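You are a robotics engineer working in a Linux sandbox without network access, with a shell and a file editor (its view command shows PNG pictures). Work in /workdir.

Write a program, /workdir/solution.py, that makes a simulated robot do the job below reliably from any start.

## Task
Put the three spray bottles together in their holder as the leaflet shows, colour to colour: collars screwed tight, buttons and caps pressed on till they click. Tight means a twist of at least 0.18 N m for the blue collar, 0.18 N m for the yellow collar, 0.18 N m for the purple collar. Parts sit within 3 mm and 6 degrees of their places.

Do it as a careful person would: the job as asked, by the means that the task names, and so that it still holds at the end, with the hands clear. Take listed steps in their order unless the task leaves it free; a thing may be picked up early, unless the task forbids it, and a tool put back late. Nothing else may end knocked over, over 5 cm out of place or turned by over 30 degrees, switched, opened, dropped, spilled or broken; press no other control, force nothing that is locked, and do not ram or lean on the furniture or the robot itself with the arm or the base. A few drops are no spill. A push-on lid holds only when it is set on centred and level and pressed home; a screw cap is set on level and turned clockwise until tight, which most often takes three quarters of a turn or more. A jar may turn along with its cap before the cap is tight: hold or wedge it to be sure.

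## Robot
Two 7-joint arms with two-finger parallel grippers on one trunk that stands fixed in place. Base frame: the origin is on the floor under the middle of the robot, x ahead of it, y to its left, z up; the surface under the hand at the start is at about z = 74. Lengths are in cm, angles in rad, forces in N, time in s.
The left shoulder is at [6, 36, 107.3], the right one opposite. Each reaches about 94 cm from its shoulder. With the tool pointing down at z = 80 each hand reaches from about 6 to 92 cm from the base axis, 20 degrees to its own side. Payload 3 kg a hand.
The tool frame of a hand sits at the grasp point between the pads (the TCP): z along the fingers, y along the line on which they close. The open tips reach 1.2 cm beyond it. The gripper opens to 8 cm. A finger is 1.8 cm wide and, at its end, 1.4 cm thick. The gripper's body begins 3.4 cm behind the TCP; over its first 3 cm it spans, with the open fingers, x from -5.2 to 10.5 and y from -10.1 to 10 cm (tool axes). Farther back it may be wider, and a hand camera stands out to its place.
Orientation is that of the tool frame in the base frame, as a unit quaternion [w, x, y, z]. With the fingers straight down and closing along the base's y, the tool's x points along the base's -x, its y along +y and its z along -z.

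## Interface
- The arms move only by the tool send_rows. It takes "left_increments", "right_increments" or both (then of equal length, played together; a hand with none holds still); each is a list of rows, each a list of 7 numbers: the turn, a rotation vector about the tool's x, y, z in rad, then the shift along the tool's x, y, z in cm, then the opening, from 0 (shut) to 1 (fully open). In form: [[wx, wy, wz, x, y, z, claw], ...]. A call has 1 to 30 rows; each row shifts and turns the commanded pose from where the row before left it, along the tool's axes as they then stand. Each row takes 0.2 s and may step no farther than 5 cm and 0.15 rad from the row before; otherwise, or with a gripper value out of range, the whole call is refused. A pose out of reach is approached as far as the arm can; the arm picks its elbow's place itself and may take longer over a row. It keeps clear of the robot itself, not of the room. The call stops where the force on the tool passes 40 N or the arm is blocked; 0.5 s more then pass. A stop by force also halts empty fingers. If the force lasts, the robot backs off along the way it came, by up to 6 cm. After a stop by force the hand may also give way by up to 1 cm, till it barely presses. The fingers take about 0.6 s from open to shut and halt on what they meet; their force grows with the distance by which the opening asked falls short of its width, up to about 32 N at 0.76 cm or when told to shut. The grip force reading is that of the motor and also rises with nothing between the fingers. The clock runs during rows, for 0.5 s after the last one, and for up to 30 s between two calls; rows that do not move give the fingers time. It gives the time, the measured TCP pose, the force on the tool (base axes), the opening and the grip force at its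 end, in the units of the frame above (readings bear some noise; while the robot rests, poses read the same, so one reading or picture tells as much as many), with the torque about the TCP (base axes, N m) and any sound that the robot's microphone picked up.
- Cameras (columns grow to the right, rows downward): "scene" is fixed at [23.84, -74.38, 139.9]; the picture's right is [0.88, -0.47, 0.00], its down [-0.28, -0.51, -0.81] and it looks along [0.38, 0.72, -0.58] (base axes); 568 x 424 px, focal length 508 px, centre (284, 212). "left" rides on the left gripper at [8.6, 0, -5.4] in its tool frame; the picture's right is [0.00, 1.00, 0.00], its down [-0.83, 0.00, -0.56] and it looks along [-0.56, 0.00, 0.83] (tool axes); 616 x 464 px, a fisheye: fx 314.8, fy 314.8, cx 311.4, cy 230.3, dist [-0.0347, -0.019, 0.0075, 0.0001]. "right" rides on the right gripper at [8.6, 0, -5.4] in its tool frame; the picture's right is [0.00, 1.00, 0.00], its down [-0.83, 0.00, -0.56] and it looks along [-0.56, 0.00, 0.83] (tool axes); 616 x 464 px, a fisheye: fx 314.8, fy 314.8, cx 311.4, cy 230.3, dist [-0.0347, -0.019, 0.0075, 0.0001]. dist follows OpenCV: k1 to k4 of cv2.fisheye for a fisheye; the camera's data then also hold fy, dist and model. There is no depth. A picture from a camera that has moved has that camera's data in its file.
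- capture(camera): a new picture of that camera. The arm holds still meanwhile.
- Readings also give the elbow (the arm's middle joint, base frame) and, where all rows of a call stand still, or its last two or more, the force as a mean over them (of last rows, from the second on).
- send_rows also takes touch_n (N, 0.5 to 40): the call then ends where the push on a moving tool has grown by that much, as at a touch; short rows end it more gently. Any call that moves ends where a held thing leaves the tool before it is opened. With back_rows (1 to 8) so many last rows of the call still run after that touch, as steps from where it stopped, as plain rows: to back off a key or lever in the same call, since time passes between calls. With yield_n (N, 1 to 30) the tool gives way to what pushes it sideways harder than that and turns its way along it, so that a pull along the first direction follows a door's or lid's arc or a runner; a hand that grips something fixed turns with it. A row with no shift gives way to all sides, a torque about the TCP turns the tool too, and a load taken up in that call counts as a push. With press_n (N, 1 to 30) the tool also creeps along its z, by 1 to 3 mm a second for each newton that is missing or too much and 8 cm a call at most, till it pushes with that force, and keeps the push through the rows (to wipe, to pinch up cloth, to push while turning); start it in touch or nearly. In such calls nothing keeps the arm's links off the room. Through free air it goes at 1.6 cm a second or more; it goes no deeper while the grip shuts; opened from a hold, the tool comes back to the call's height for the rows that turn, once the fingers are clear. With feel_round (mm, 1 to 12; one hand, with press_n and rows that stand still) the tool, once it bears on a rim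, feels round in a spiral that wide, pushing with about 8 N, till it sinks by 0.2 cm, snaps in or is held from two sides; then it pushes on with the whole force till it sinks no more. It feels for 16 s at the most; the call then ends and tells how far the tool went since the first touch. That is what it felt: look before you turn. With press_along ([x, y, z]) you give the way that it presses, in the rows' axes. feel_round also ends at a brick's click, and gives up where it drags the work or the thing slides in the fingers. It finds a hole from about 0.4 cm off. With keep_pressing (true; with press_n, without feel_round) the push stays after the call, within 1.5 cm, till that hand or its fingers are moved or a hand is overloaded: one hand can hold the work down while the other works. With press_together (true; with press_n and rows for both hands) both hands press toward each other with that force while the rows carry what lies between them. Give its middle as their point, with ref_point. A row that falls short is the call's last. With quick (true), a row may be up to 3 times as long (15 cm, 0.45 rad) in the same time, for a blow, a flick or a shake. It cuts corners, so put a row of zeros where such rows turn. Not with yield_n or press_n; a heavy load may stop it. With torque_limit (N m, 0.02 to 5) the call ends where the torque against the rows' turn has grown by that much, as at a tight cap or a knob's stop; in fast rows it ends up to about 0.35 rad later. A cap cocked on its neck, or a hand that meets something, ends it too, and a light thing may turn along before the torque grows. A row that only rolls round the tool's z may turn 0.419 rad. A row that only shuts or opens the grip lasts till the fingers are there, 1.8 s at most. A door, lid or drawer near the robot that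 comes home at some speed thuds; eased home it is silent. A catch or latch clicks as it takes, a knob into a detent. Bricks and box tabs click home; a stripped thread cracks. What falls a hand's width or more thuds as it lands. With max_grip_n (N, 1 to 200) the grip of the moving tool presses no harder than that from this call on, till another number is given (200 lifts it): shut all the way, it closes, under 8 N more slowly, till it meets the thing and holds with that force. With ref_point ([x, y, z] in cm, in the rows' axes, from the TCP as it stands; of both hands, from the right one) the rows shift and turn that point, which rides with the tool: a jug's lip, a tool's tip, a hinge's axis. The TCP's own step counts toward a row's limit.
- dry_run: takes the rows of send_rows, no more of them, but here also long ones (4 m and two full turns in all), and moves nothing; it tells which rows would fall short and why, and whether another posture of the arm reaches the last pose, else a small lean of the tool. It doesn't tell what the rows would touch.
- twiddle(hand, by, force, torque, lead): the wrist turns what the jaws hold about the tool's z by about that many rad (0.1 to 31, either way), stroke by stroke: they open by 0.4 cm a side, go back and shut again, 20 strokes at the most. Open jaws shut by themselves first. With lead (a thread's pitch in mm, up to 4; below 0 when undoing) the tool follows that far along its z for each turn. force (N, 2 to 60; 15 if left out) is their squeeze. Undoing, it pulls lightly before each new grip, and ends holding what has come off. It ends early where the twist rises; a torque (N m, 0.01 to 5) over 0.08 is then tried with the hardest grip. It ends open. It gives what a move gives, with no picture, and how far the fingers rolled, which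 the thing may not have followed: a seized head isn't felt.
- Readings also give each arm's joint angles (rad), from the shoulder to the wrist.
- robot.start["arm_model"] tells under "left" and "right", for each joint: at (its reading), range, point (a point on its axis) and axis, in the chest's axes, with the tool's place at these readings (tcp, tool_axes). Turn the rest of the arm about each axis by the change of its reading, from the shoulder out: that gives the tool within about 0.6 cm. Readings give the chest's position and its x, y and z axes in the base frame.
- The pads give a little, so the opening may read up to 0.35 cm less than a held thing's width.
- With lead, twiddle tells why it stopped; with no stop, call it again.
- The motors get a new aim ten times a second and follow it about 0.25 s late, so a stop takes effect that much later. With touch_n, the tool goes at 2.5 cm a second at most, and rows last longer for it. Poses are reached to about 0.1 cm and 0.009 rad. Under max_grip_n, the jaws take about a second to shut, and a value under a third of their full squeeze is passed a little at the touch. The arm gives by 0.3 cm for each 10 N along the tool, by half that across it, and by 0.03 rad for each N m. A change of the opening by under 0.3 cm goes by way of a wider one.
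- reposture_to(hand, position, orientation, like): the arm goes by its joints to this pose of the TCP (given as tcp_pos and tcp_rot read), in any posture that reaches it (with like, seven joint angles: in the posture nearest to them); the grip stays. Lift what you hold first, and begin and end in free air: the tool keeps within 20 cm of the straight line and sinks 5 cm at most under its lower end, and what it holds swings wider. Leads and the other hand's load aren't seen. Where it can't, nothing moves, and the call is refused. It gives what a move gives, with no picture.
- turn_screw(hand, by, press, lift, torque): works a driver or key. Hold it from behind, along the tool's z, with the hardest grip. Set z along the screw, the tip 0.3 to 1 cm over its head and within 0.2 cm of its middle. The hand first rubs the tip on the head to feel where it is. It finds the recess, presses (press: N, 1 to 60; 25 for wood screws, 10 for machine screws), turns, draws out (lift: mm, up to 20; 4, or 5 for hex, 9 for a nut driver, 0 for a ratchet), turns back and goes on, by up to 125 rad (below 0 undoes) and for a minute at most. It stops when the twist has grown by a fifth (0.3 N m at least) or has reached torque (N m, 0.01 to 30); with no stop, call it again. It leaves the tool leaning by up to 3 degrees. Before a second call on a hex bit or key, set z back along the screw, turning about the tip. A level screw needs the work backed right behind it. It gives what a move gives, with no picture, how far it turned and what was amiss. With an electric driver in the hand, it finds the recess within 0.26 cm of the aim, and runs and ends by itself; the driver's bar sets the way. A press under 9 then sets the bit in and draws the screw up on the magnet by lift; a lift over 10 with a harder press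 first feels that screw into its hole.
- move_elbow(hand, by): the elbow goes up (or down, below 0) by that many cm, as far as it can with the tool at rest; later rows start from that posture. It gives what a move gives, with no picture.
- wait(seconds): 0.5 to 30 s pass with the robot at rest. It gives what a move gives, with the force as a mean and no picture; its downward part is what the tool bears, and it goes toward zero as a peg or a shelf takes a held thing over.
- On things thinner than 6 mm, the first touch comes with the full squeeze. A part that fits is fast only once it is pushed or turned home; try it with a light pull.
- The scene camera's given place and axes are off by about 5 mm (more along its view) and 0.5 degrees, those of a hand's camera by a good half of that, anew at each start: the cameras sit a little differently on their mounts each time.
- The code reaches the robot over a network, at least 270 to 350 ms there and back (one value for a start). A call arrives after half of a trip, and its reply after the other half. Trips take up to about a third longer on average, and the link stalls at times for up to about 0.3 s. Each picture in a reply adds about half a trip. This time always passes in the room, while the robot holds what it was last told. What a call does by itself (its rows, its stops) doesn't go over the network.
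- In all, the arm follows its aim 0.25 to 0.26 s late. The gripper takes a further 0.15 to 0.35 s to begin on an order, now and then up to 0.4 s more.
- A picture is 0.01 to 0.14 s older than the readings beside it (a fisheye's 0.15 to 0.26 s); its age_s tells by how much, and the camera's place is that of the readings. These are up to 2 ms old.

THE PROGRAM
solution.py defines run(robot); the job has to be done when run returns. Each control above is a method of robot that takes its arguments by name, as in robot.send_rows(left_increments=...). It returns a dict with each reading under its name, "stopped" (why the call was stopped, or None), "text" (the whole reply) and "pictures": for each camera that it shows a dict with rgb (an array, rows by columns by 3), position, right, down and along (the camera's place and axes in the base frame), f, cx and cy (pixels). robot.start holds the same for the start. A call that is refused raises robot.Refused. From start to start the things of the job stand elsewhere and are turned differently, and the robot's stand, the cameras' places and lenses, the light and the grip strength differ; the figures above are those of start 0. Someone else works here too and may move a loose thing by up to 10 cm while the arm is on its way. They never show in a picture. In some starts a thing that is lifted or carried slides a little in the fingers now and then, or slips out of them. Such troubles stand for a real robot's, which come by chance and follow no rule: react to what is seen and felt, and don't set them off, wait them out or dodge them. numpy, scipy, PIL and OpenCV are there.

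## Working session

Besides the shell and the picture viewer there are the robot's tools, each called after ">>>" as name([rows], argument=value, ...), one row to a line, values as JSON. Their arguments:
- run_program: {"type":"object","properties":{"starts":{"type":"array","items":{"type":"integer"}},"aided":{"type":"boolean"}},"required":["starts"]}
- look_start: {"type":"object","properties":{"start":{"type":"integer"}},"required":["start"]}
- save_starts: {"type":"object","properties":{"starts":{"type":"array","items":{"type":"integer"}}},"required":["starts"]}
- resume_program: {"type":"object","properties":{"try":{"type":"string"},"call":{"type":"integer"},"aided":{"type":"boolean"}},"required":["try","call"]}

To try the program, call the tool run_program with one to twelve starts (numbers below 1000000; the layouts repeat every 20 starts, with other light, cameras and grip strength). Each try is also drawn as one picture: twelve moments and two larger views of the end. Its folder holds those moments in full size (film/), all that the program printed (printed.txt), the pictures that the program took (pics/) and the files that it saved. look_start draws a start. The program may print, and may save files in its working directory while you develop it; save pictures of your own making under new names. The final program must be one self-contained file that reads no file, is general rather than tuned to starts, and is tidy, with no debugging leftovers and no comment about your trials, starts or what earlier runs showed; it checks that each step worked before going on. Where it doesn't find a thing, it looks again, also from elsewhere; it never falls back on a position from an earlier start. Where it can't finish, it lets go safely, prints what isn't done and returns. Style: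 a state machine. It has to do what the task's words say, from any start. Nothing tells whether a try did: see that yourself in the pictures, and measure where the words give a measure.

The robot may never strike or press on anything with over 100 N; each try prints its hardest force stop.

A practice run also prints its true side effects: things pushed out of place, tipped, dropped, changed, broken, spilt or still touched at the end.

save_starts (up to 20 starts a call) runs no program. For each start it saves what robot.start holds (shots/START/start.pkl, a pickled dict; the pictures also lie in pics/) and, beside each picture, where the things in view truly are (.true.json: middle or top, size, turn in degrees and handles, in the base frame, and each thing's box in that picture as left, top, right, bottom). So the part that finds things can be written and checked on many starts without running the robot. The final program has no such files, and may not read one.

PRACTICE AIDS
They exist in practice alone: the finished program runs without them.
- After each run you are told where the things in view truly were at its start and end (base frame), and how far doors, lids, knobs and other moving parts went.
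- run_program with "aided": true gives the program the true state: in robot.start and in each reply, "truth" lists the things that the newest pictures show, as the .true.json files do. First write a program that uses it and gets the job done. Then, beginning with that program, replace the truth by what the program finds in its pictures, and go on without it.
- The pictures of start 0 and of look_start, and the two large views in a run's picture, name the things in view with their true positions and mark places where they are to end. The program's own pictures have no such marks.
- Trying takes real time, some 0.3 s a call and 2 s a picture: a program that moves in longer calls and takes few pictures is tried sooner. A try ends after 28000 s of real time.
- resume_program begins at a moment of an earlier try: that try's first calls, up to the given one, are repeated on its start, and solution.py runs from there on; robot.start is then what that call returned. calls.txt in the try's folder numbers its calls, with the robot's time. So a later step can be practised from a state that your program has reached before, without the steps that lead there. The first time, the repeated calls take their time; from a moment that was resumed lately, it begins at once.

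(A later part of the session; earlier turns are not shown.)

```bash
cd /workdir; grep -l "clicked, but is not seen" runs/*/trace.txt; cat dev/yellow.py | head -40; for r in $(grep -l "clicked, but is not seen" runs/0[0-3]*/trace.txt | grep -v 036); do echo == $r; n=$(grep -n "top_sits False .* cap" $r | head -1 | cut -d: -f1); sed -n "$((n-14)),$((n+4))p" $r | grep -vE "MOVED.*(pump|collar|button)|held|sight" | cut -c1-165; done
```

```text
runs/025_start108/trace.txt
runs/030_start176/trace.txt
runs/032_start176/trace.txt
runs/032_start36/trace.txt
runs/036_start227/trace.txt

# ---- practice harness: only the yellow bottle, then its release many times over
_map = Job.map
def _map2(self):
    r = _map(self); self.steps = [s for s in self.steps if s[1] == 'yellow']; return r
Job.map = _map2
def _where(job, tag):
    job.arm.look(); ts = [(t['name'], t['centre'], t['yaw'], t['tilt']) for t in _LOG[-1]['truth'] if t['name'] in ('yellow bottle', 'yellow cap')]
    _say('   WHERE', tag, ts); return any(t[1][2] > 86.6 or t[3] > 3 for t in ts)
_let_go = Job.let_go
def _let_go2(self, rise):
    if not (self.held and self.held.kind == 'cap'): return _let_go(self, rise)
    arm, rng = self.arm, np.random.default_rng(1); grip = replace(arm.pose, pos=np.r_[arm.pose.pos[:2], 87.12])
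    _let_go(self, rise)
    for i in range(45):
        if _where(self, i): print('JUMPED', i); break
        arm.follow([replace(grip, pos=grip.pos + np.r_[rng.normal(0, 0.05, 2), 0])], stride=1.0)
        arm.set_opening(0.0); arm.shift(rng.uniform(0.1, 0.3) * UP)
        _let_go(self, rise)
Job.let_go = _let_go2
== runs/025_start108/trace.txt
   r388 t=928.0 n=5 p=[48.84 -1.98 88.26] y=0.78 pt=0.51 w=2.97 f=[-0.2  0.1 -0.7] mz=-0.01 q35=0.2,-0.1 touch_n=4
   look #100 call 389 TRUE [48.7, -2.1, 87.2] foot 85.4 yaw 179.0 tilt 1 DIN [0.07 0.11 0.07]
   r390 t=929.7 n=1 p=[48.94 -1.91 88.29] y=0.78 pt=0.50 w=2.96 f=[-0.9 -0.5 -0.1] mz=0.0 q35=0.2,-0.1 touch_n=4
   align home 87.33
   r391 t=931.7 n=7 p=[49.01 -1.89 87.44] y=0.78 pt=0.50 w=2.96 f=[-0.1 -1.1 -1.4] mz=-0.05 q35=0.2,-0.1 touch_n=8 heard: snap TOUCH
RELEASE [('cap', 'yellow')] cpu 59
   r392 t=933.3 n=2 p=[49.   -1.88 87.49] y=0.78 pt=0.50 w=4.08 f=[0.4 0.4 0. ] mz=0.0 q35=0.2,-0.1
   r393 t=934.7 n=3 p=[49.03 -1.92 91.54] y=0.78 pt=0.50 w=4.08 f=[-0.5  0.2 -0.1] mz=-0.01 q35=0.2,-0.1
   look #101 call 394 TRUE [48.8, -2.0, 86.4] foot 84.5 yaw 178.0 tilt 0
   top_sits False yellow cap rise 0.28 tilt 0.029 sup 0.89
   r395 t=936.5 n=1 p=[49.02 -1.95 93.99] y=0.78 pt=0.50 w=4.08 f=[ 0.5  0.3 -0.6] mz=-0.01 q35=0.2,-0.1
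   r396 t=937.9 n=3 p=[49.7  -1.   94.11] y=0.87 pt=0.30 w=7.98 f=[ 0.   0.1 -0.4] mz=0.02 q35=0.2,-0.1
   look #102 call 397 TRUE [48.8, -2.0, 86.4] foot 84.5 yaw 178.0 tilt 0
   top_sits False yellow cap rise 0.26 tilt 0.026 sup 0.85
== runs/030_start176/trace.txt
   look #83 call 353 TRUE [43.8, 2.9, 91.0] foot 89.2 yaw -139.0 tilt 0 DIN [-0.05  0.01  0.09]
   r354 t=936.0 n=5 p=[43.87  3.05 88.25] y=0.98 pt=-0.00 w=2.97 f=[-0.6  1.1  0.3] mz=-0.01 q35=-0.0,0.0 touch_n=4
   look #84 call 355 TRUE [43.8, 3.0, 87.4] foot 85.5 yaw -139.0 tilt 0 DIN [-0.01  0.05  0.05]
   align home 87.12
   r356 t=939.1 n=8 p=[43.85  3.1  87.3 ] y=0.98 pt=-0.00 w=2.97 f=[ 0.2  0.1 -0.2] mz=-0.03 q35=-0.0,0.0 touch_n=8 heard: snap TOUCH
RELEASE [('cap', 'yellow')] cpu 62
   r357 t=940.7 n=2 p=[43.86  3.1  87.31] y=0.98 pt=-0.00 w=4.07 f=[ 0.5  0.1 -1.1] mz=0.0 q35=-0.0,0.0
   r358 t=942.2 n=3 p=[43.83  3.09 91.27] y=0.98 pt=-0.00 w=4.07 f=[-0.3  0.1  0.7] mz=-0.02 q35=-0.0,0.0
   look #85 call 359 TRUE [44.0, 2.7, 88.7] foot 86.7 yaw -139.0 tilt 6
   top_sits False yellow cap rise -0.08 tilt 0.020 sup 0.31
   r360 t=943.9 n=1 p=[43.77  3.03 94.13] y=0.98 pt=-0.00 w=4.07 f=[-0.1 -0.2  0.5] mz=0.0 q35=-0.0,0.0
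   r361 t=945.6 n=4 p=[44.6   4.13 93.97] y=1.00 pt=0.31 w=7.98 f=[-0.9  0.1  0.1] mz=-0.02 q35=-0.0,-0.0
   MOVED {'name': 'yellow bottle', 'centre': [53.9, 1.2, 76.1], 'size': [4.2, 4.2, 9.2], 'yaw': -172.0, 'tilt': 90, 'foot_top_z': [74.0, 78.2]} [[47.0, 30.6, 78.6], 
== runs/032_start176/trace.txt
   r194 t=471.9 n=1 p=[43.69  3.   87.13] y=0.97 pt=0.00 w=2.97 f=[ 0.7 -1.1 -0.9] mz=0.04 q35=0.2,-0.1
   r195 t=473.7 n=2 p=[43.7   2.98 87.23] y=0.97 pt=0.00 w=4.07 f=[0.1 0.9 0.2] mz=0.02 q35=0.2,-0.1
   r196 t=475.2 n=3 p=[43.75  2.89 91.18] y=0.97 pt=0.00 w=4.07 f=[ 0.6 -0.3  0.2] mz=0.0 q35=0.2,-0.1
   look #52 call 197 TRUE [43.8, 3.0, 86.4] foot 84.5 yaw -140.0 tilt 0
   WHERE 1 [('yellow bottle', [43.8, 3.0, 79.4], 0.0, 0), ('yellow cap', [43.8, 3.0, 86.4], -140.0, 0)]
   r198 t=477.6 n=5 p=[43.73  3.15 87.23] y=0.97 pt=0.01 w=4.07 f=[-0.3 -0.1  1.2] mz=-0.01 q35=0.2,-0.1
   r199 t=479.2 n=2 p=[43.74  3.14 87.25] y=0.97 pt=0.00 w=2.99 f=[ 0.3  0.9 -0.2] mz=0.01 q35=0.2,-0.1
   r200 t=480.2 n=1 p=[43.75  3.12 87.36] y=0.97 pt=0.00 w=2.99 f=[ 0.6  0.6 -0.1] mz=-0.02 q35=0.2,-0.1
   r201 t=481.9 n=2 p=[43.76  3.13 87.36] y=0.97 pt=0.00 w=4.07 f=[ 0.  -0.3 -0.6] mz=-0.03 q35=0.2,-0.1
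   r202 t=483.3 n=3 p=[43.59  3.15 91.32] y=0.97 pt=0.00 w=4.08 f=[0.9 0.  0.1] mz=0.01 q35=0.2,-0.1
   look #53 call 203 TRUE [43.8, 2.9, 88.7] foot 86.6 yaw -143.0 tilt 9
   WHERE 2 [('yellow bottle', [43.0, 3.7, 81.8], -3.0, 9), ('yellow cap', [43.8, 2.9, 88.7], -143.0, 9)]
!! JUMPED 2
   look #54 call 204 TRUE [43.8, 2.9, 88.7] foot 86.6 yaw -143.0 tilt 9
   top_sits False yellow cap rise -0.00 tilt 0.026 sup 0.22
   r205 t=485.8 n=1 p=[43.62  3.17 94.06] y=0.97 pt=0.00 w=4.08 f=[-0.1  0.2 -0.6] mz=-0.03 q35=0.2,-0.1
   r206 t=487.4 n=4 p=[44.56  3.94 93.99] y=1.00 pt=0.29 w=7.99 f=[-0.6  0.2  0.1] mz=-0.04 q35=0.2,-0.1
   MOVED {'name': 'yellow bottle', 'centre': [54.8, 1.5, 76.1], 'size': [4.2, 4.2, 9.2], 'yaw': 167.0, 'tilt': 90, 'foot_top_z': [74.0, 78.2]} [[47.0, 30.6, 78.6], [
== runs/032_start36/trace.txt
   r215 t=492.5 n=1 p=[43.91  3.03 87.24] y=0.99 pt=-0.00 w=2.96 f=[ 0.  -0.1  0.2] mz=-0.01 q35=0.4,-0.2
   r216 t=494.1 n=2 p=[43.91  3.04 87.29] y=0.99 pt=-0.00 w=4.07 f=[ 0.  -0.3 -0.3] mz=0.0 q35=0.4,-0.2
   r217 t=495.6 n=3 p=[43.92  3.   91.29] y=0.99 pt=-0.00 w=4.07 f=[-0.2  0.6  0.5] mz=0.0 q35=0.4,-0.2
   look #51 call 218 TRUE [43.8, 3.0, 86.4] foot 84.5 yaw -137.0 tilt 0
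   WHERE 7 [('yellow bottle', [43.8, 3.0, 79.4], 0.0, 0), ('yellow cap', [43.8, 3.0, 86.4], -137.0, 0)]
   r219 t=497.9 n=5 p=[43.68  3.19 87.  ] y=0.99 pt=-0.00 w=4.07 f=[-0.2  0.   0.1] mz=0.03 q35=0.4,-0.2
   r220 t=499.5 n=2 p=[43.7   3.21 87.07] y=0.99 pt=-0.01 w=3.0 f=[ 0.2 -0.2  1. ] mz=-0.01 q35=0.4,-0.2
   r221 t=500.5 n=1 p=[43.7   3.17 87.38] y=0.99 pt=-0.00 w=3.0 f=[ 0.5 -0.1 -1.2] mz=-0.01 q35=0.4,-0.2
   r222 t=501.9 n=2 p=[43.71  3.18 87.37] y=0.99 pt=-0.00 w=4.07 f=[ 0.   0.7 -0.3] mz=-0.02 q35=0.4,-0.2
   r223 t=503.3 n=3 p=[43.68  3.14 91.37] y=0.99 pt=-0.01 w=4.07 f=[-0.4 -0.5 -0.1] mz=0.01 q35=0.4,-0.2
   look #52 call 224 TRUE [42.8, 2.6, 88.5] foot 86.3 yaw -144.0 tilt 9
   WHERE 8 [('yellow bottle', [43.8, 2.7, 81.6], -7.0, 9), ('yellow cap', [42.8, 2.6, 88.5], -144.0, 9)]
!! JUMPED 8
   look #53 call 225 TRUE [42.8, 2.6, 88.5] foot 86.3 yaw -144.0 tilt 9
   top_sits False yellow cap rise -0.03 tilt 0.031 sup 0.17
   r226 t=505.4 n=1 p=[43.65  3.15 94.07] y=0.99 pt=-0.00 w=4.07 f=[ 0.4 -0.8 -0.8] mz=0.01 q35=0.5,-0.1
   r227 t=507.1 n=4 p=[44.63  4.17 93.92] y=1.00 pt=0.30 w=7.98 f=[0.2 0.3 0.1] mz=0.04 q35=0.4,-0.2
   MOVED {'name': 'yellow bottle', 'centre': [38.6, 2.7, 78.9], 'size': [4.2, 4.2, 9.2], 'yaw': 180.0, 'tilt': 113, 'foot_top_z': [75.0, 82.7]} [[47.0, 30.6, 78.6], 
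```

```bash
cd /workdir; ls; ls dev dev/src; wc -l dev/src/*.py; cat dev/build.sh
```

```text
dev
pics
runs
shots
solution.py
start0
trace.txt
dev:
askew.py
ba0.py
base.py
base2.py
build.sh
data.py
dims.py
drops.py
ed.py
exp.py
faults.py
fitb.py
fitr.py
layouts.pkl
lg.py
mont.py
near.py
scatter.py
scenes.py
sol.py
src
src_v1
src_v2
src_v3
src_v4
src_v5
src_v6
synth.py
t_acc.py
t_askew.py
t_bad.py
t_fall.py
t_foreign.py
t_lying.py
t_survey.py
trace.py
tv.sh
vis0.py
x1.py
yellow.py
yellow_b.py

dev/src:
a_geometry.py
b_vision.py
c_arm.py
d_plan.py
e_job.py
   364 dev/src/a_geometry.py
   591 dev/src/b_vision.py
   209 dev/src/c_arm.py
   410 dev/src/d_plan.py
   525 dev/src/e_job.py
  2099 total
#!/bin/bash
# build.sh [tail]  -> solution.py
cd /workdir; cat dev/src/[a-z]_*.py > dev/sol.py; cp dev/sol.py solution.py
for t in "$@"; do cat dev/$t.py >> solution.py; done
```

```bash
cd /workdir; cat dev/src/e_job.py
```

```text
# ---------------------------------------------------------------- the state machine

class State(Enum):
    SURVEY = auto()
    CALIBRATE = auto()
    MAP = auto()
    CHOOSE = auto()
    SEARCH = auto()
    APPROACH = auto()
    GRASP = auto()
    PARK = auto()
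    CARRY = auto()
    SEAT = auto()
    RELEASE = auto()
    SCREW = auto()
    RECOVER = auto()
    FINISH = auto()
    DONE = auto()


SURVEY_POSES = ((44, 42, 0.35), (46, 14, 0.35), (58, 14, 0.0), (58, 38, 0.1))
STEEP, SLANTING = (0.3, 0.1, 0.5, -0.15), (-0.15, 0.1, 0.35, 0.6)     # pitches to look from
SNAPPING = ("button", "cap")
ALIGNED = 0.08
EMPTY = 0.14            # the fingers hold nothing if they are closer than this
PATIENCE = 14           # setbacks allowed in one step
TIGHT = 0.18


class Job:
    def __init__(self, robot):
        self.robot = robot
        self.arms = [Arm(robot, "right"), Arm(robot, "left")]
        self.arm = None         # the arm that is away from its home pose
        self.scene = Scene()
        self.planner = Planner(self.scene, self.arms)
        self.views = []
        self.steps = [(kind, colour) for kind in ORDER for colour in COLOURS]
        self.undone = []
        self.setbacks = 0
        self.plan = Plan(None)  # how the part at hand is picked up
        self.held = None        # the part between the fingers, in the tool frame
        self.grip = 0.0         # the opening at which it is held
        self.lost = None        # a part to look for, at its last known place
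        self.missed = []        # parts that were not there when the hand came for them
        self.parking = None     # the pose in which the held part is to be set down

    def run(self):
        """Each state does one thing and names the state that follows; a setback leads to RECOVER."""
        actions = {State.SURVEY: self.survey, State.CALIBRATE: self.calibrate, State.MAP: self.map,
                   State.CHOOSE: self.choose, State.SEARCH: self.search, State.APPROACH: self.approach,
                   State.GRASP: self.grasp, State.PARK: self.park, State.CARRY: self.carry,
                   State.SEAT: self.seat, State.RELEASE: self.release, State.SCREW: self.screw,
                   State.RECOVER: self.recover, State.FINISH: self.finish}
        state = State.SURVEY
        while state is not State.DONE:
            try:
                state = actions[state]()
            except (Setback, self.robot.Refused) as setback:
                print(f"{state.name.lower()}: {setback}")
                self.setbacks += 1
                state = State.RECOVER if self.setbacks < 2 * PATIENCE else State.DONE

    # ---- moving about

    def use(self, arm):
        """Only one arm at a time works over the table."""
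        if self.arm not in (None, arm):
            self.travel(self.arm.home, FULL_OPENING)
        self.arm = arm

    def travel(self, goal, opening=None):
        """Goes up, across at a safe height, and down to the goal."""
        arm, stride = self.arm, CARRYING_STRIDE if self.held else STRIDE
        first, *way = self.planner.crossing(arm, goal, max(arm.width, opening or 0), self.held)
        if first.pos[2] > arm.pose.pos[2] + 0.2:
            self.go([first], stride)
        if first.pos[2] > 92 and not self.held:
            arm.straighten()
        arm.opening = arm.opening if opening is None else opening
        if self.held:
            self.go(way, stride)
            self.go([goal], stride, touch_n=6)
        else:
            self.go(way + [goal], stride)
        if np.linalg.norm(arm.pose.pos - goal.pos) > 1.5:
            raise Setback("the arm fell short")

    def go(self, poses, stride, **options):
        stopped = self.arm.follow(poses, stride, **options)
        self.check_grip()
        if stopped:
            raise Setback("the arm was stopped on its way")

    def check_grip(self):
        held, arm = self.held, self.arm
        if held and arm.width < EMPTY:
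            self.held, self.lost = None, carried(held, arm.pose.pos, arm.rot)
            raise Setback(f"the {held} has left the fingers")
        if held and arm.width < self.grip - 0.35:
            self.held, self.grip = replace(held, pos=held.pos - 2.5 * UP @ arm.rot), arm.width
            raise Setback(f"the {held} has slid too far in the fingers")

    def look_from(self, arm, pose):
        """A picture from a pose, or from as near to it as the arm gets."""
        try:
            self.use(arm)
            self.travel(pose, FULL_OPENING)
        except Setback as setback:
            print(f"look: {setback}")
        return self.arm.look()

    def look_pose(self, arm, point, twist, distance, pitches=STEEP):
        """A pose that shows a point with the wrist at a given twist; None if there is none."""
        scene = self.scene
        boxes, skin = boxes_of(scene.things()) + [TABLE_TOP], hand_skin(FULL_OPENING)[::5]
        fronts = [thing for thing in scene.things() if all(box.gap(point) > 0.3 for box in thing.boxes())]
        for extra, pitch in itertools.product((0, 4, 9), pitches):
            rot = Pose(point, arm.yaw_for(point, twist), pitch).rot
            eye = point - (distance + extra) * rot @ arm.camera.seat_rot[:, 2]
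            pose = Pose(eye - rot @ arm.camera.seat_pos, arm.yaw_for(point, twist), pitch)
            hidden = pitches is SLANTING and any(thing.covers(eye, point[None])[0] for thing in fronts)
            farthest = pose.pos[0] + max(PALM[0].half[1], (skin @ pose.rot[0]).max())
            if hidden or farthest > scene.back or arm.strain(pose) > 1.5 or scene.ventures(skin, pose):
                continue
            if clearance(skin, pose, boxes, 3.0) >= 3.0:
                return pose
        return None

    def look_round(self, point, twists, distance=28.0, pitches=STEEP):
        """Pictures of a point from several sides, taken one by one as they are asked for."""
        for twist in twists:
            for arm in sorted(self.arms, key=lambda arm: arm.remoteness(point) + 12 * (arm is not self.arm)):
                pose = self.look_pose(arm, point, twist, distance, pitches)
                if pose:
                    yield self.look_from(arm, pose)
                    break

    def busy_arm_first(self):
        return sorted(self.arms, key=lambda arm: arm is not self.arm)

    # ---- getting to know the table

    def survey(self):
        self.arm, scene = self.arms[1], self.scene
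        for yaw in (0.0, -0.6):
            for arm in self.arms:
                poses = [Pose(np.array([x, y * arm.side, 104.0]), yaw * arm.side, pitch)
                         for x, y, pitch in SURVEY_POSES]
                self.views += [self.look_from(arm, pose) for pose in poses]
                arm.camera.learn_table([view for view in self.views if view.camera is arm.camera])
            scene.holder, scene.stand = find_holder(self.views), find_stand(self.views, len(COLOURS))
            scene.leaflet = find_leaflet(self.views, bare_table(self.views))
            if len(scene.fixtures()) == 3:
                break
        if scene.holder is None:
            print("the holder was not found")
            return State.FINISH
        return State.CALIBRATE

    def calibrate(self):
        scene = self.scene
        for arm in self.busy_arm_first():
            for twists in ((1.2, -0.2, -1.5, -2.7), (-2.0, -0.8, 0.6)):
                poses = [self.look_pose(arm, scene.holder.pos, twist, 25.0) for twist in twists]
                self.views += [self.look_from(arm, pose) for pose in poses if pose]
                own = [view for view in self.views if view.camera is arm.camera]
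                holder, support = calibrate(arm.camera, own, scene.holder)
                if support > 0.8:
                    scene.holder = holder
                    break
        return State.MAP

    def map(self):
        """Finds the parts: first the coloured ones, so that the rest can be told from other clutter."""
        scene, places = self.scene, self.hiding_places()
        while True:
            self.add_missing(COLOURS)
            scene.note_doubts(self.views)
            self.add_missing(["white"])
            if not self.missing() or not places:
                break
            self.views += self.look_round(places.pop(0), (-2.8, -1.4))
        scene.note_doubts(self.views)
        self.fill_far_pocket_first()
        return State.CHOOSE

    def fill_far_pocket_first(self):
        """Orders the bottles so that none need be lifted over another."""
        scene, count = self.scene, len(COLOURS)
        bottles = [part.pos for part in scene.loose if part.kind == "bottle"] or [scene.holder.pos]
        self.steps[:count] = sorted(self.steps[:count], key=lambda step: -np.linalg.norm(
            scene.holder.pocket(step[1]) - np.mean(bottles, axis=0)))

    def missing(self):
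        """How many parts of each kind and colour are still needed and have no known place."""
        needed = Counter((kind, colour_of(kind, colour)) for kind, colour in self.steps)
        return needed - Counter(part.name for part in self.scene.loose)

    def add_missing(self, colours):
        for (kind, colour), count in self.missing().items():
            if colour in colours:
                self.scene.add_parts(self.views, kind, colour, count)

    def hiding_places(self):
        """Points on the table to look at again: behind the tall things, then all over."""
        scene = self.scene
        places = [thing.pos + thing.rot @ [6, 0, 0] for thing in (scene.stand, scene.holder) if thing]
        places += [np.array([x, y, 0.0]) for x, y in ((35, -40), (35, 0), (35, 40), (70, 40), (70, 5), (70, -35))]
        return [np.r_[place[:2], TABLE] for place in places]

    def search(self):
        """Looks for the lost part, first round its last known place, then everywhere."""
        scene, lost, seat, inspected = self.scene, self.lost, self.seat_now(), []
        self.lost = None
        for point in [np.r_[lost.pos[:2], TABLE]] + self.hiding_places():
            views = list(self.look_round(point, (-0.2, -1.4, -2.6)))
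            if lost.kind == "pump":
                scene.follow_stand(views)
                scene.add_parts(views, *lost.name, self.missing()[lost.name])
            if lost.name == seat.name and self.missing()[lost.name]:
                scene.add_seated(views, *self.steps[0])
            leads = find_fallen(views, lost, point, 24.0, scene.things()) if self.missing()[lost.name] else []
            for lead in [lead for lead, score in leads if score > 0.35 and not scene.is_foreign(lead)][:3]:
                if self.missing()[lost.name] and not any(map(lead.is_at, inspected)):
                    inspected.append(lead)
                    self.inspect(lead, views)
            if not self.missing()[lost.name] or lost.name != seat.name or scene.loose_like(seat):
                return State.CHOOSE
        return self.give_up("none was found that could be grasped")

    def inspect(self, lead, wide_views):
        """Looks closely at what may be a part, from all sides, and takes it up if it is one."""
        scene = self.scene
        scene.strays.append(lead)
        views = list(self.look_round(lead.middle, (-2.8, -1.4, 0.0, 1.3), 21.0, SLANTING))
        scene.strays.remove(lead)
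        views += wide_views[:max(0, 3 - len(views))]
        scene.add_found(find_fallen(views, lead, lead.middle, 6.0, scene.things()), 1)

    # ---- choosing what to do

    def seat_now(self):
        return self.scene.seat_of(*self.steps[0])

    def advance(self):
        self.steps.pop(0)
        self.setbacks = 0
        return State.CHOOSE

    def give_up(self, reason):
        """Leaves this step, and what would go on top of it, undone."""
        kind, colour = self.steps[0]
        self.undone.append(f"{kind} of the {colour} bottle: {reason}")
        self.undone += [f"{k} of the {c} bottle" for k, c in self.steps[1:] if c == colour]
        self.steps[1:] = [step for step in self.steps[1:] if step[1] != colour]
        return self.advance()

    def choose(self):
        if not self.steps:
            return State.FINISH
        if self.setbacks > PATIENCE:
            return self.give_up("too many setbacks")
        scene, seat = self.scene, self.seat_now()
        if any(part.kind == seat.kind == "collar" for part in scene.stacks[self.steps[0][1]]):
            return State.SCREW
        if not scene.loose_like(seat):
            self.lost = seat
            return State.SEARCH
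        clearing = seat.kind == "bottle" and self.setbacks < 4 and self.planner.clearing(self.arm)
        self.plan = clearing or self.planner.fetching(seat, self.arm)
        if self.plan.arm:
            return State.APPROACH
        print(f"there is no room to grasp the {seat}")
        scene.strays += scene.loose_like(seat)
        scene.loose = [part for part in scene.loose if part not in scene.strays]
        return State.CHOOSE

    # ---- picking up and setting down

    def approach(self):
        """Goes above the part, and corrects its place and the grasp by a close picture."""
        plan, old, scene = self.plan, self.plan.part, self.scene
        self.use(plan.arm)
        self.travel(plan.grasp.raised(HOVER), old.shape.width + plan.spare + FINGER_ROOM)
        part = resight(plan.arm.look(), old, scene.things(without=[old]))
        if part is None and not any(map(old.is_at, self.missed)):
            self.lose(old, "is not where it was seen")
        part = part or old
        turn = part.rot @ old.rot.T
        pos = part.pos + turn @ (plan.grasp.pos - old.pos)
        grasp = Pose(pos, plan.grasp.yaw + heading(turn), plan.grasp.pitch)
        change = np.linalg.norm(grasp.pos - plan.grasp.pos) + 3 * abs(heading(turn))
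        old.pos, old.rot, plan.grasp = part.pos, part.rot, grasp
        if change > 0.6:
            self.setbacks += 1
            return State.CHOOSE
        return State.GRASP

    def lose(self, part, why):
        """Forgets where a part is; what has failed several times at one place is taken for no part."""
        self.scene.loose.remove(part)
        self.missed.append(part)
        if sum(map(part.is_at, self.missed)) > 2:
            self.scene.strays.append(part)
        self.lost = part
        raise Setback(f"the {part} {why}")

    def grasp(self):
        arm, plan, part = self.arm, self.plan, self.plan.part
        stopped = arm.follow([plan.grasp.raised(HOVER - 1), plan.grasp.raised(0.3)], stride=1.0, touch_n=4)
        if stopped and arm.pose.pos[2] > plan.grasp.pos[2] + 0.6:
            self.lose(part, "was not reached, the hand met something on its way down")
        arm.follow([plan.grasp], touch_n=4)
        arm.set_opening(0.0)
        if arm.width < EMPTY or not plan.shut_on and abs(arm.width - part.shape.width) > 0.35:
            self.lose(part, "was not between the fingers")
        self.scene.loose.remove(part)
        self.held, self.grip = gripped(plan.shut_on or part, arm), arm.width
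        if plan.homeward:
            return State.CARRY
        self.parking = self.planner.parking(arm, self.held, self.seat_now()) or plan.grasp
        self.setbacks += 1
        return State.PARK

    def park(self):
        """Sets the held part down away from its seat."""
        arm, goal, held = self.arm, self.parking, self.held
        self.travel(goal.raised(4.0 - held.shape.bottom))
        if not arm.follow([goal.raised(0.5)], stride=0.5, touch_n=3):
            arm.shift(-3.0 * UP, stride=0.1, touch_n=3)
        self.check_grip()
        self.lost = carried(held, arm.pose.pos, arm.rot)
        self.let_go(HOVER)
        return State.SEARCH

    def let_go(self, rise):
        self.arm.set_opening(max(self.arm.width + FINGER_ROOM, self.arm.opening))
        self.held = None
        self.arm.shift(min(rise, max(0.0, 104 - self.arm.pose.pos[2])) * UP, stride=2.0)

    # ---- putting home

    def carry(self):
        seat = self.seat_now()
        goal, _ = self.planner.placing(self.arm, self.held, seat, self.arm.pose.yaw)
        if goal is None:
            raise Setback(f"there is no room to put the {self.held} home")
        self.travel(goal.raised(seat.shape.entry + 2.0))
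        return State.SEAT

    def held_in(self, view):
        return carried(self.held, view.tool_pos, view.tool_rot)

    def check_hold(self):
        """Notes a slip of the held part if pictures from two heights agree on it. Returns the last one."""
        arm, things = self.arm, self.scene.things()
        view = arm.look()
        first = locate_slipped(view, self.held_in(view), things)
        if first is None:
            return view
        first = within(first, view.tool_pos, view.tool_rot)
        arm.shift(1.5 * UP)
        self.check_grip()
        view = arm.look()
        second = locate_slipped(view, self.held_in(view), things)
        if second and pixels_apart(view, second, carried(first, view.tool_pos, view.tool_rot)) < 5:
            self.held = within(second, view.tool_pos, view.tool_rot)
        return view

    def sight_seat(self, view, held):
        """The held part's seat, by the pocket or by what stands in it as the picture shows them."""
        scene, (kind, colour) = self.scene, self.steps[0]
        if kind != "bottle":
            scene.refit_stack(view, colour, [held])
            return self.seat_now()
        blockers = scene.things(without=[scene.holder]) + [held]
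        found, _ = locate([view], [[scene.holder]], 0.35, blockers)
        (holder,), support = fit([view], found, (0.2, 0.2, 0, 0, 0, 0.01), blockers)
        holder = holder if support > 0.45 else scene.holder
        return Part(kind, colour, holder.pocket(colour), holder.rot)

    def align(self, view, height, nudge):
        """Brings the held part over its seat, at a height above it, by what the camera shows.

        Returns the seat and the height of the grasp point at which the part is home.
        """
        arm = self.arm
        for round_ in range(4):
            view = arm.look() if round_ else view
            held, _ = locate_held(view, self.held_in(view), self.scene.things())
            seat = self.sight_seat(view, held)
            error = seat.pos + nudge + height * UP - held.pos
            turn = wrapped(heading(seat.rot) - heading(held.rot), math.pi / 2) if held.kind == "bottle" else 0.0
            home = holding_pose(self.held, seat, arm.pose.yaw + turn)
            if held.tilt < 0.03:
                home = replace(home, pos=arm.pose.pos + seat.pos - held.pos)
            goal = replace(home, pos=home.pos + nudge + height * UP)
            miss = np.linalg.norm(error[:2]) + 2 * abs(turn) + 0.2 * abs(error[2]) + 2 * held.tilt
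            if miss > ALIGNED:
                way = [goal.at_height(arm.pose.pos[2]), goal] if error[2] < -1 else [goal]
                arm.follow(way, stride=1.0, touch_n=4)
                self.check_grip()
            if miss < 3 * ALIGNED:
                break
        return seat, home.pos[2]

    def seat(self):
        """Lowers the part onto its seat; where it catches, tries again a little to the side."""
        arm, (kind, colour) = self.arm, self.steps[0]
        shape, snaps = SHAPES[kind], kind in SNAPPING
        arm.clicked = False
        for attempt in range(14):
            view = self.check_hold()
            if self.held_in(view).tilt > 0.2 and self.setbacks < PATIENCE:
                self.setbacks += 1
                return State.CARRY
            nudge = 0.04 * math.sqrt(max(0, attempt - 1)) * spun(2.4 * attempt)[:, 0]
            seat, home = self.align(view, shape.snug + 0.25, nudge)
            down = home + shape.thread
            touched = arm.shift((down - 0.7 - arm.pose.pos[2]) * UP, stride=0.25, touch_n=8 if snaps else 3)
            self.check_grip()
            caught = arm.pose.pos[2] > down + 0.25 and not arm.clicked
            if caught and (kind == "bottle" or attempt % 4 == 3 and kind != "collar"):
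                arm.feel_way_down(12 if snaps else 7)
                self.check_grip()
            if arm.clicked or (touched or not snaps) and arm.pose.pos[2] < down + 0.25:
                if snaps:
                    arm.press_till_click()
                if arm.clicked or kind == "bottle":
                    arm.press(6)    # the bottle must stand on the pocket's floor when it is let go
                self.scene.stacks[colour].append(replace(seat, pos=seat.pos + shape.thread * UP))
                return State.RELEASE
            arm.shift(max(0.4, home + shape.snug + 0.25 - arm.pose.pos[2]) * UP)
        raise Setback(f"the {self.held} does not go home")

    def release(self):
        kind, colour = self.steps[0]
        shape, snaps = SHAPES[kind], kind in SNAPPING
        clicked = snaps and self.arm.clicked
        self.let_go(4.0)
        in_place = self.sits(colour, shape.thread, 0.4 if clicked else 0.22)
        if not in_place and not clicked:
            self.lost = self.scene.stacks[colour].pop()
            raise Setback(f"the {self.lost} does not sit right")
        if snaps and not (in_place and clicked):
            doubt = "it clicked, but is not seen in its place" if clicked else "no click was heard"
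            self.undone.append(f"{kind} of the {colour} bottle: {doubt}")
        return State.SCREW if shape.thread else self.advance()

    def sits(self, colour, rise, slack=0.22):
        """Tells whether the top part of a stack is seen upright, so much above its seat."""
        scene = self.scene
        others = self.look_round(scene.stacks[colour][-1].pos, (-0.2, -1.6), 18.0)
        views = itertools.chain([self.arm.look()], others)
        return any(scene.top_sits(view, colour, rise, slack) for view in views)

    def reach_collar(self, plan, height):
        """Puts the open fingers round the collar, which rests at a height above its seat."""
        arm, shape = self.arm, plan.part.shape
        pos = self.scene.stacks[self.steps[0][1]][-1].pos
        grasp = replace(plan.grasp, pos=np.r_[pos[:2], self.seat_now().pos[2] + height + shape.grip])
        arm.set_opening(shape.width + FINGER_ROOM)
        arm.follow([replace(grasp, pos=arm.pose.pos)])
        arm.follow([grasp], stride=1.0, touch_n=4)

    def hover_over_collar(self, plan):
        self.use(plan.arm)
        self.travel(plan.grasp.raised(3.5), plan.part.shape.width + FINGER_ROOM)
        self.scene.refit_stack(plan.arm.look(), self.steps[0][1])

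    def screw(self):
        """Runs the collar down, feels that it is tight and sees that it is low; else undoes it."""
        colour, thread = self.steps[0][1], SHAPES["collar"].thread
        stack = self.scene.stacks[colour]
        plan = self.planner.screwing(stack[-1], self.arm)
        if plan.grasp is None:
            return self.give_up("there is no room to turn it")
        self.hover_over_collar(plan)
        arm, wound, tight = plan.arm, 0.0, False
        for height in (thread, 0.1, 0.1):
            if not tight:
                self.reach_collar(plan, height)
                angle, stopped = arm.twiddle(16.0, TIGHT + 0.07)
                wound += angle
                if stopped:
                    self.reach_collar(plan, 0.1)
                    tight = arm.tighten(TIGHT)
        self.let_go(4.0)
        stack[-1] = replace(stack[-1], pos=np.r_[stack[-1].pos[:2], self.seat_now().pos[2]])
        if tight and self.sits(colour, 0.0):
            return self.advance()
        self.hover_over_collar(plan)
        left = min(wound, 14.0) + 2.0
        while left > 0.5:
            self.reach_collar(plan, thread * max(0.0, 1 - left / 16))
            left -= max(1.0, arm.twiddle(-left, 3 * TIGHT)[0])
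        self.lost = stack.pop()
        raise Setback(f"the {self.lost} does not screw down")

    # ---- when things go wrong, and the end

    def recover(self):
        """Puts back what is held, and gets the hand clear."""
        self.planner.failed.append(self.plan)
        if self.held and self.setbacks < PATIENCE + 3:
            self.parking = self.planner.parking(self.arm, self.held, self.seat_now()) or self.plan.grasp
            return State.PARK
        if self.held:
            self.arm.shift((TABLE - self.arm.pose.pos[2]) * UP, touch_n=3)
        self.let_go(HOVER)
        return State.SEARCH if self.lost and self.steps else State.CHOOSE

    def finish(self):
        self.travel(self.arm.home, FULL_OPENING)
        return State.DONE


def run(robot):
    job = Job(robot)
    job.run()
    undone = job.undone + [f"{kind} of the {colour} bottle" for kind, colour in job.steps]
    print("not done: " + "; ".join(undone) if undone else "all three bottles are put together")
```

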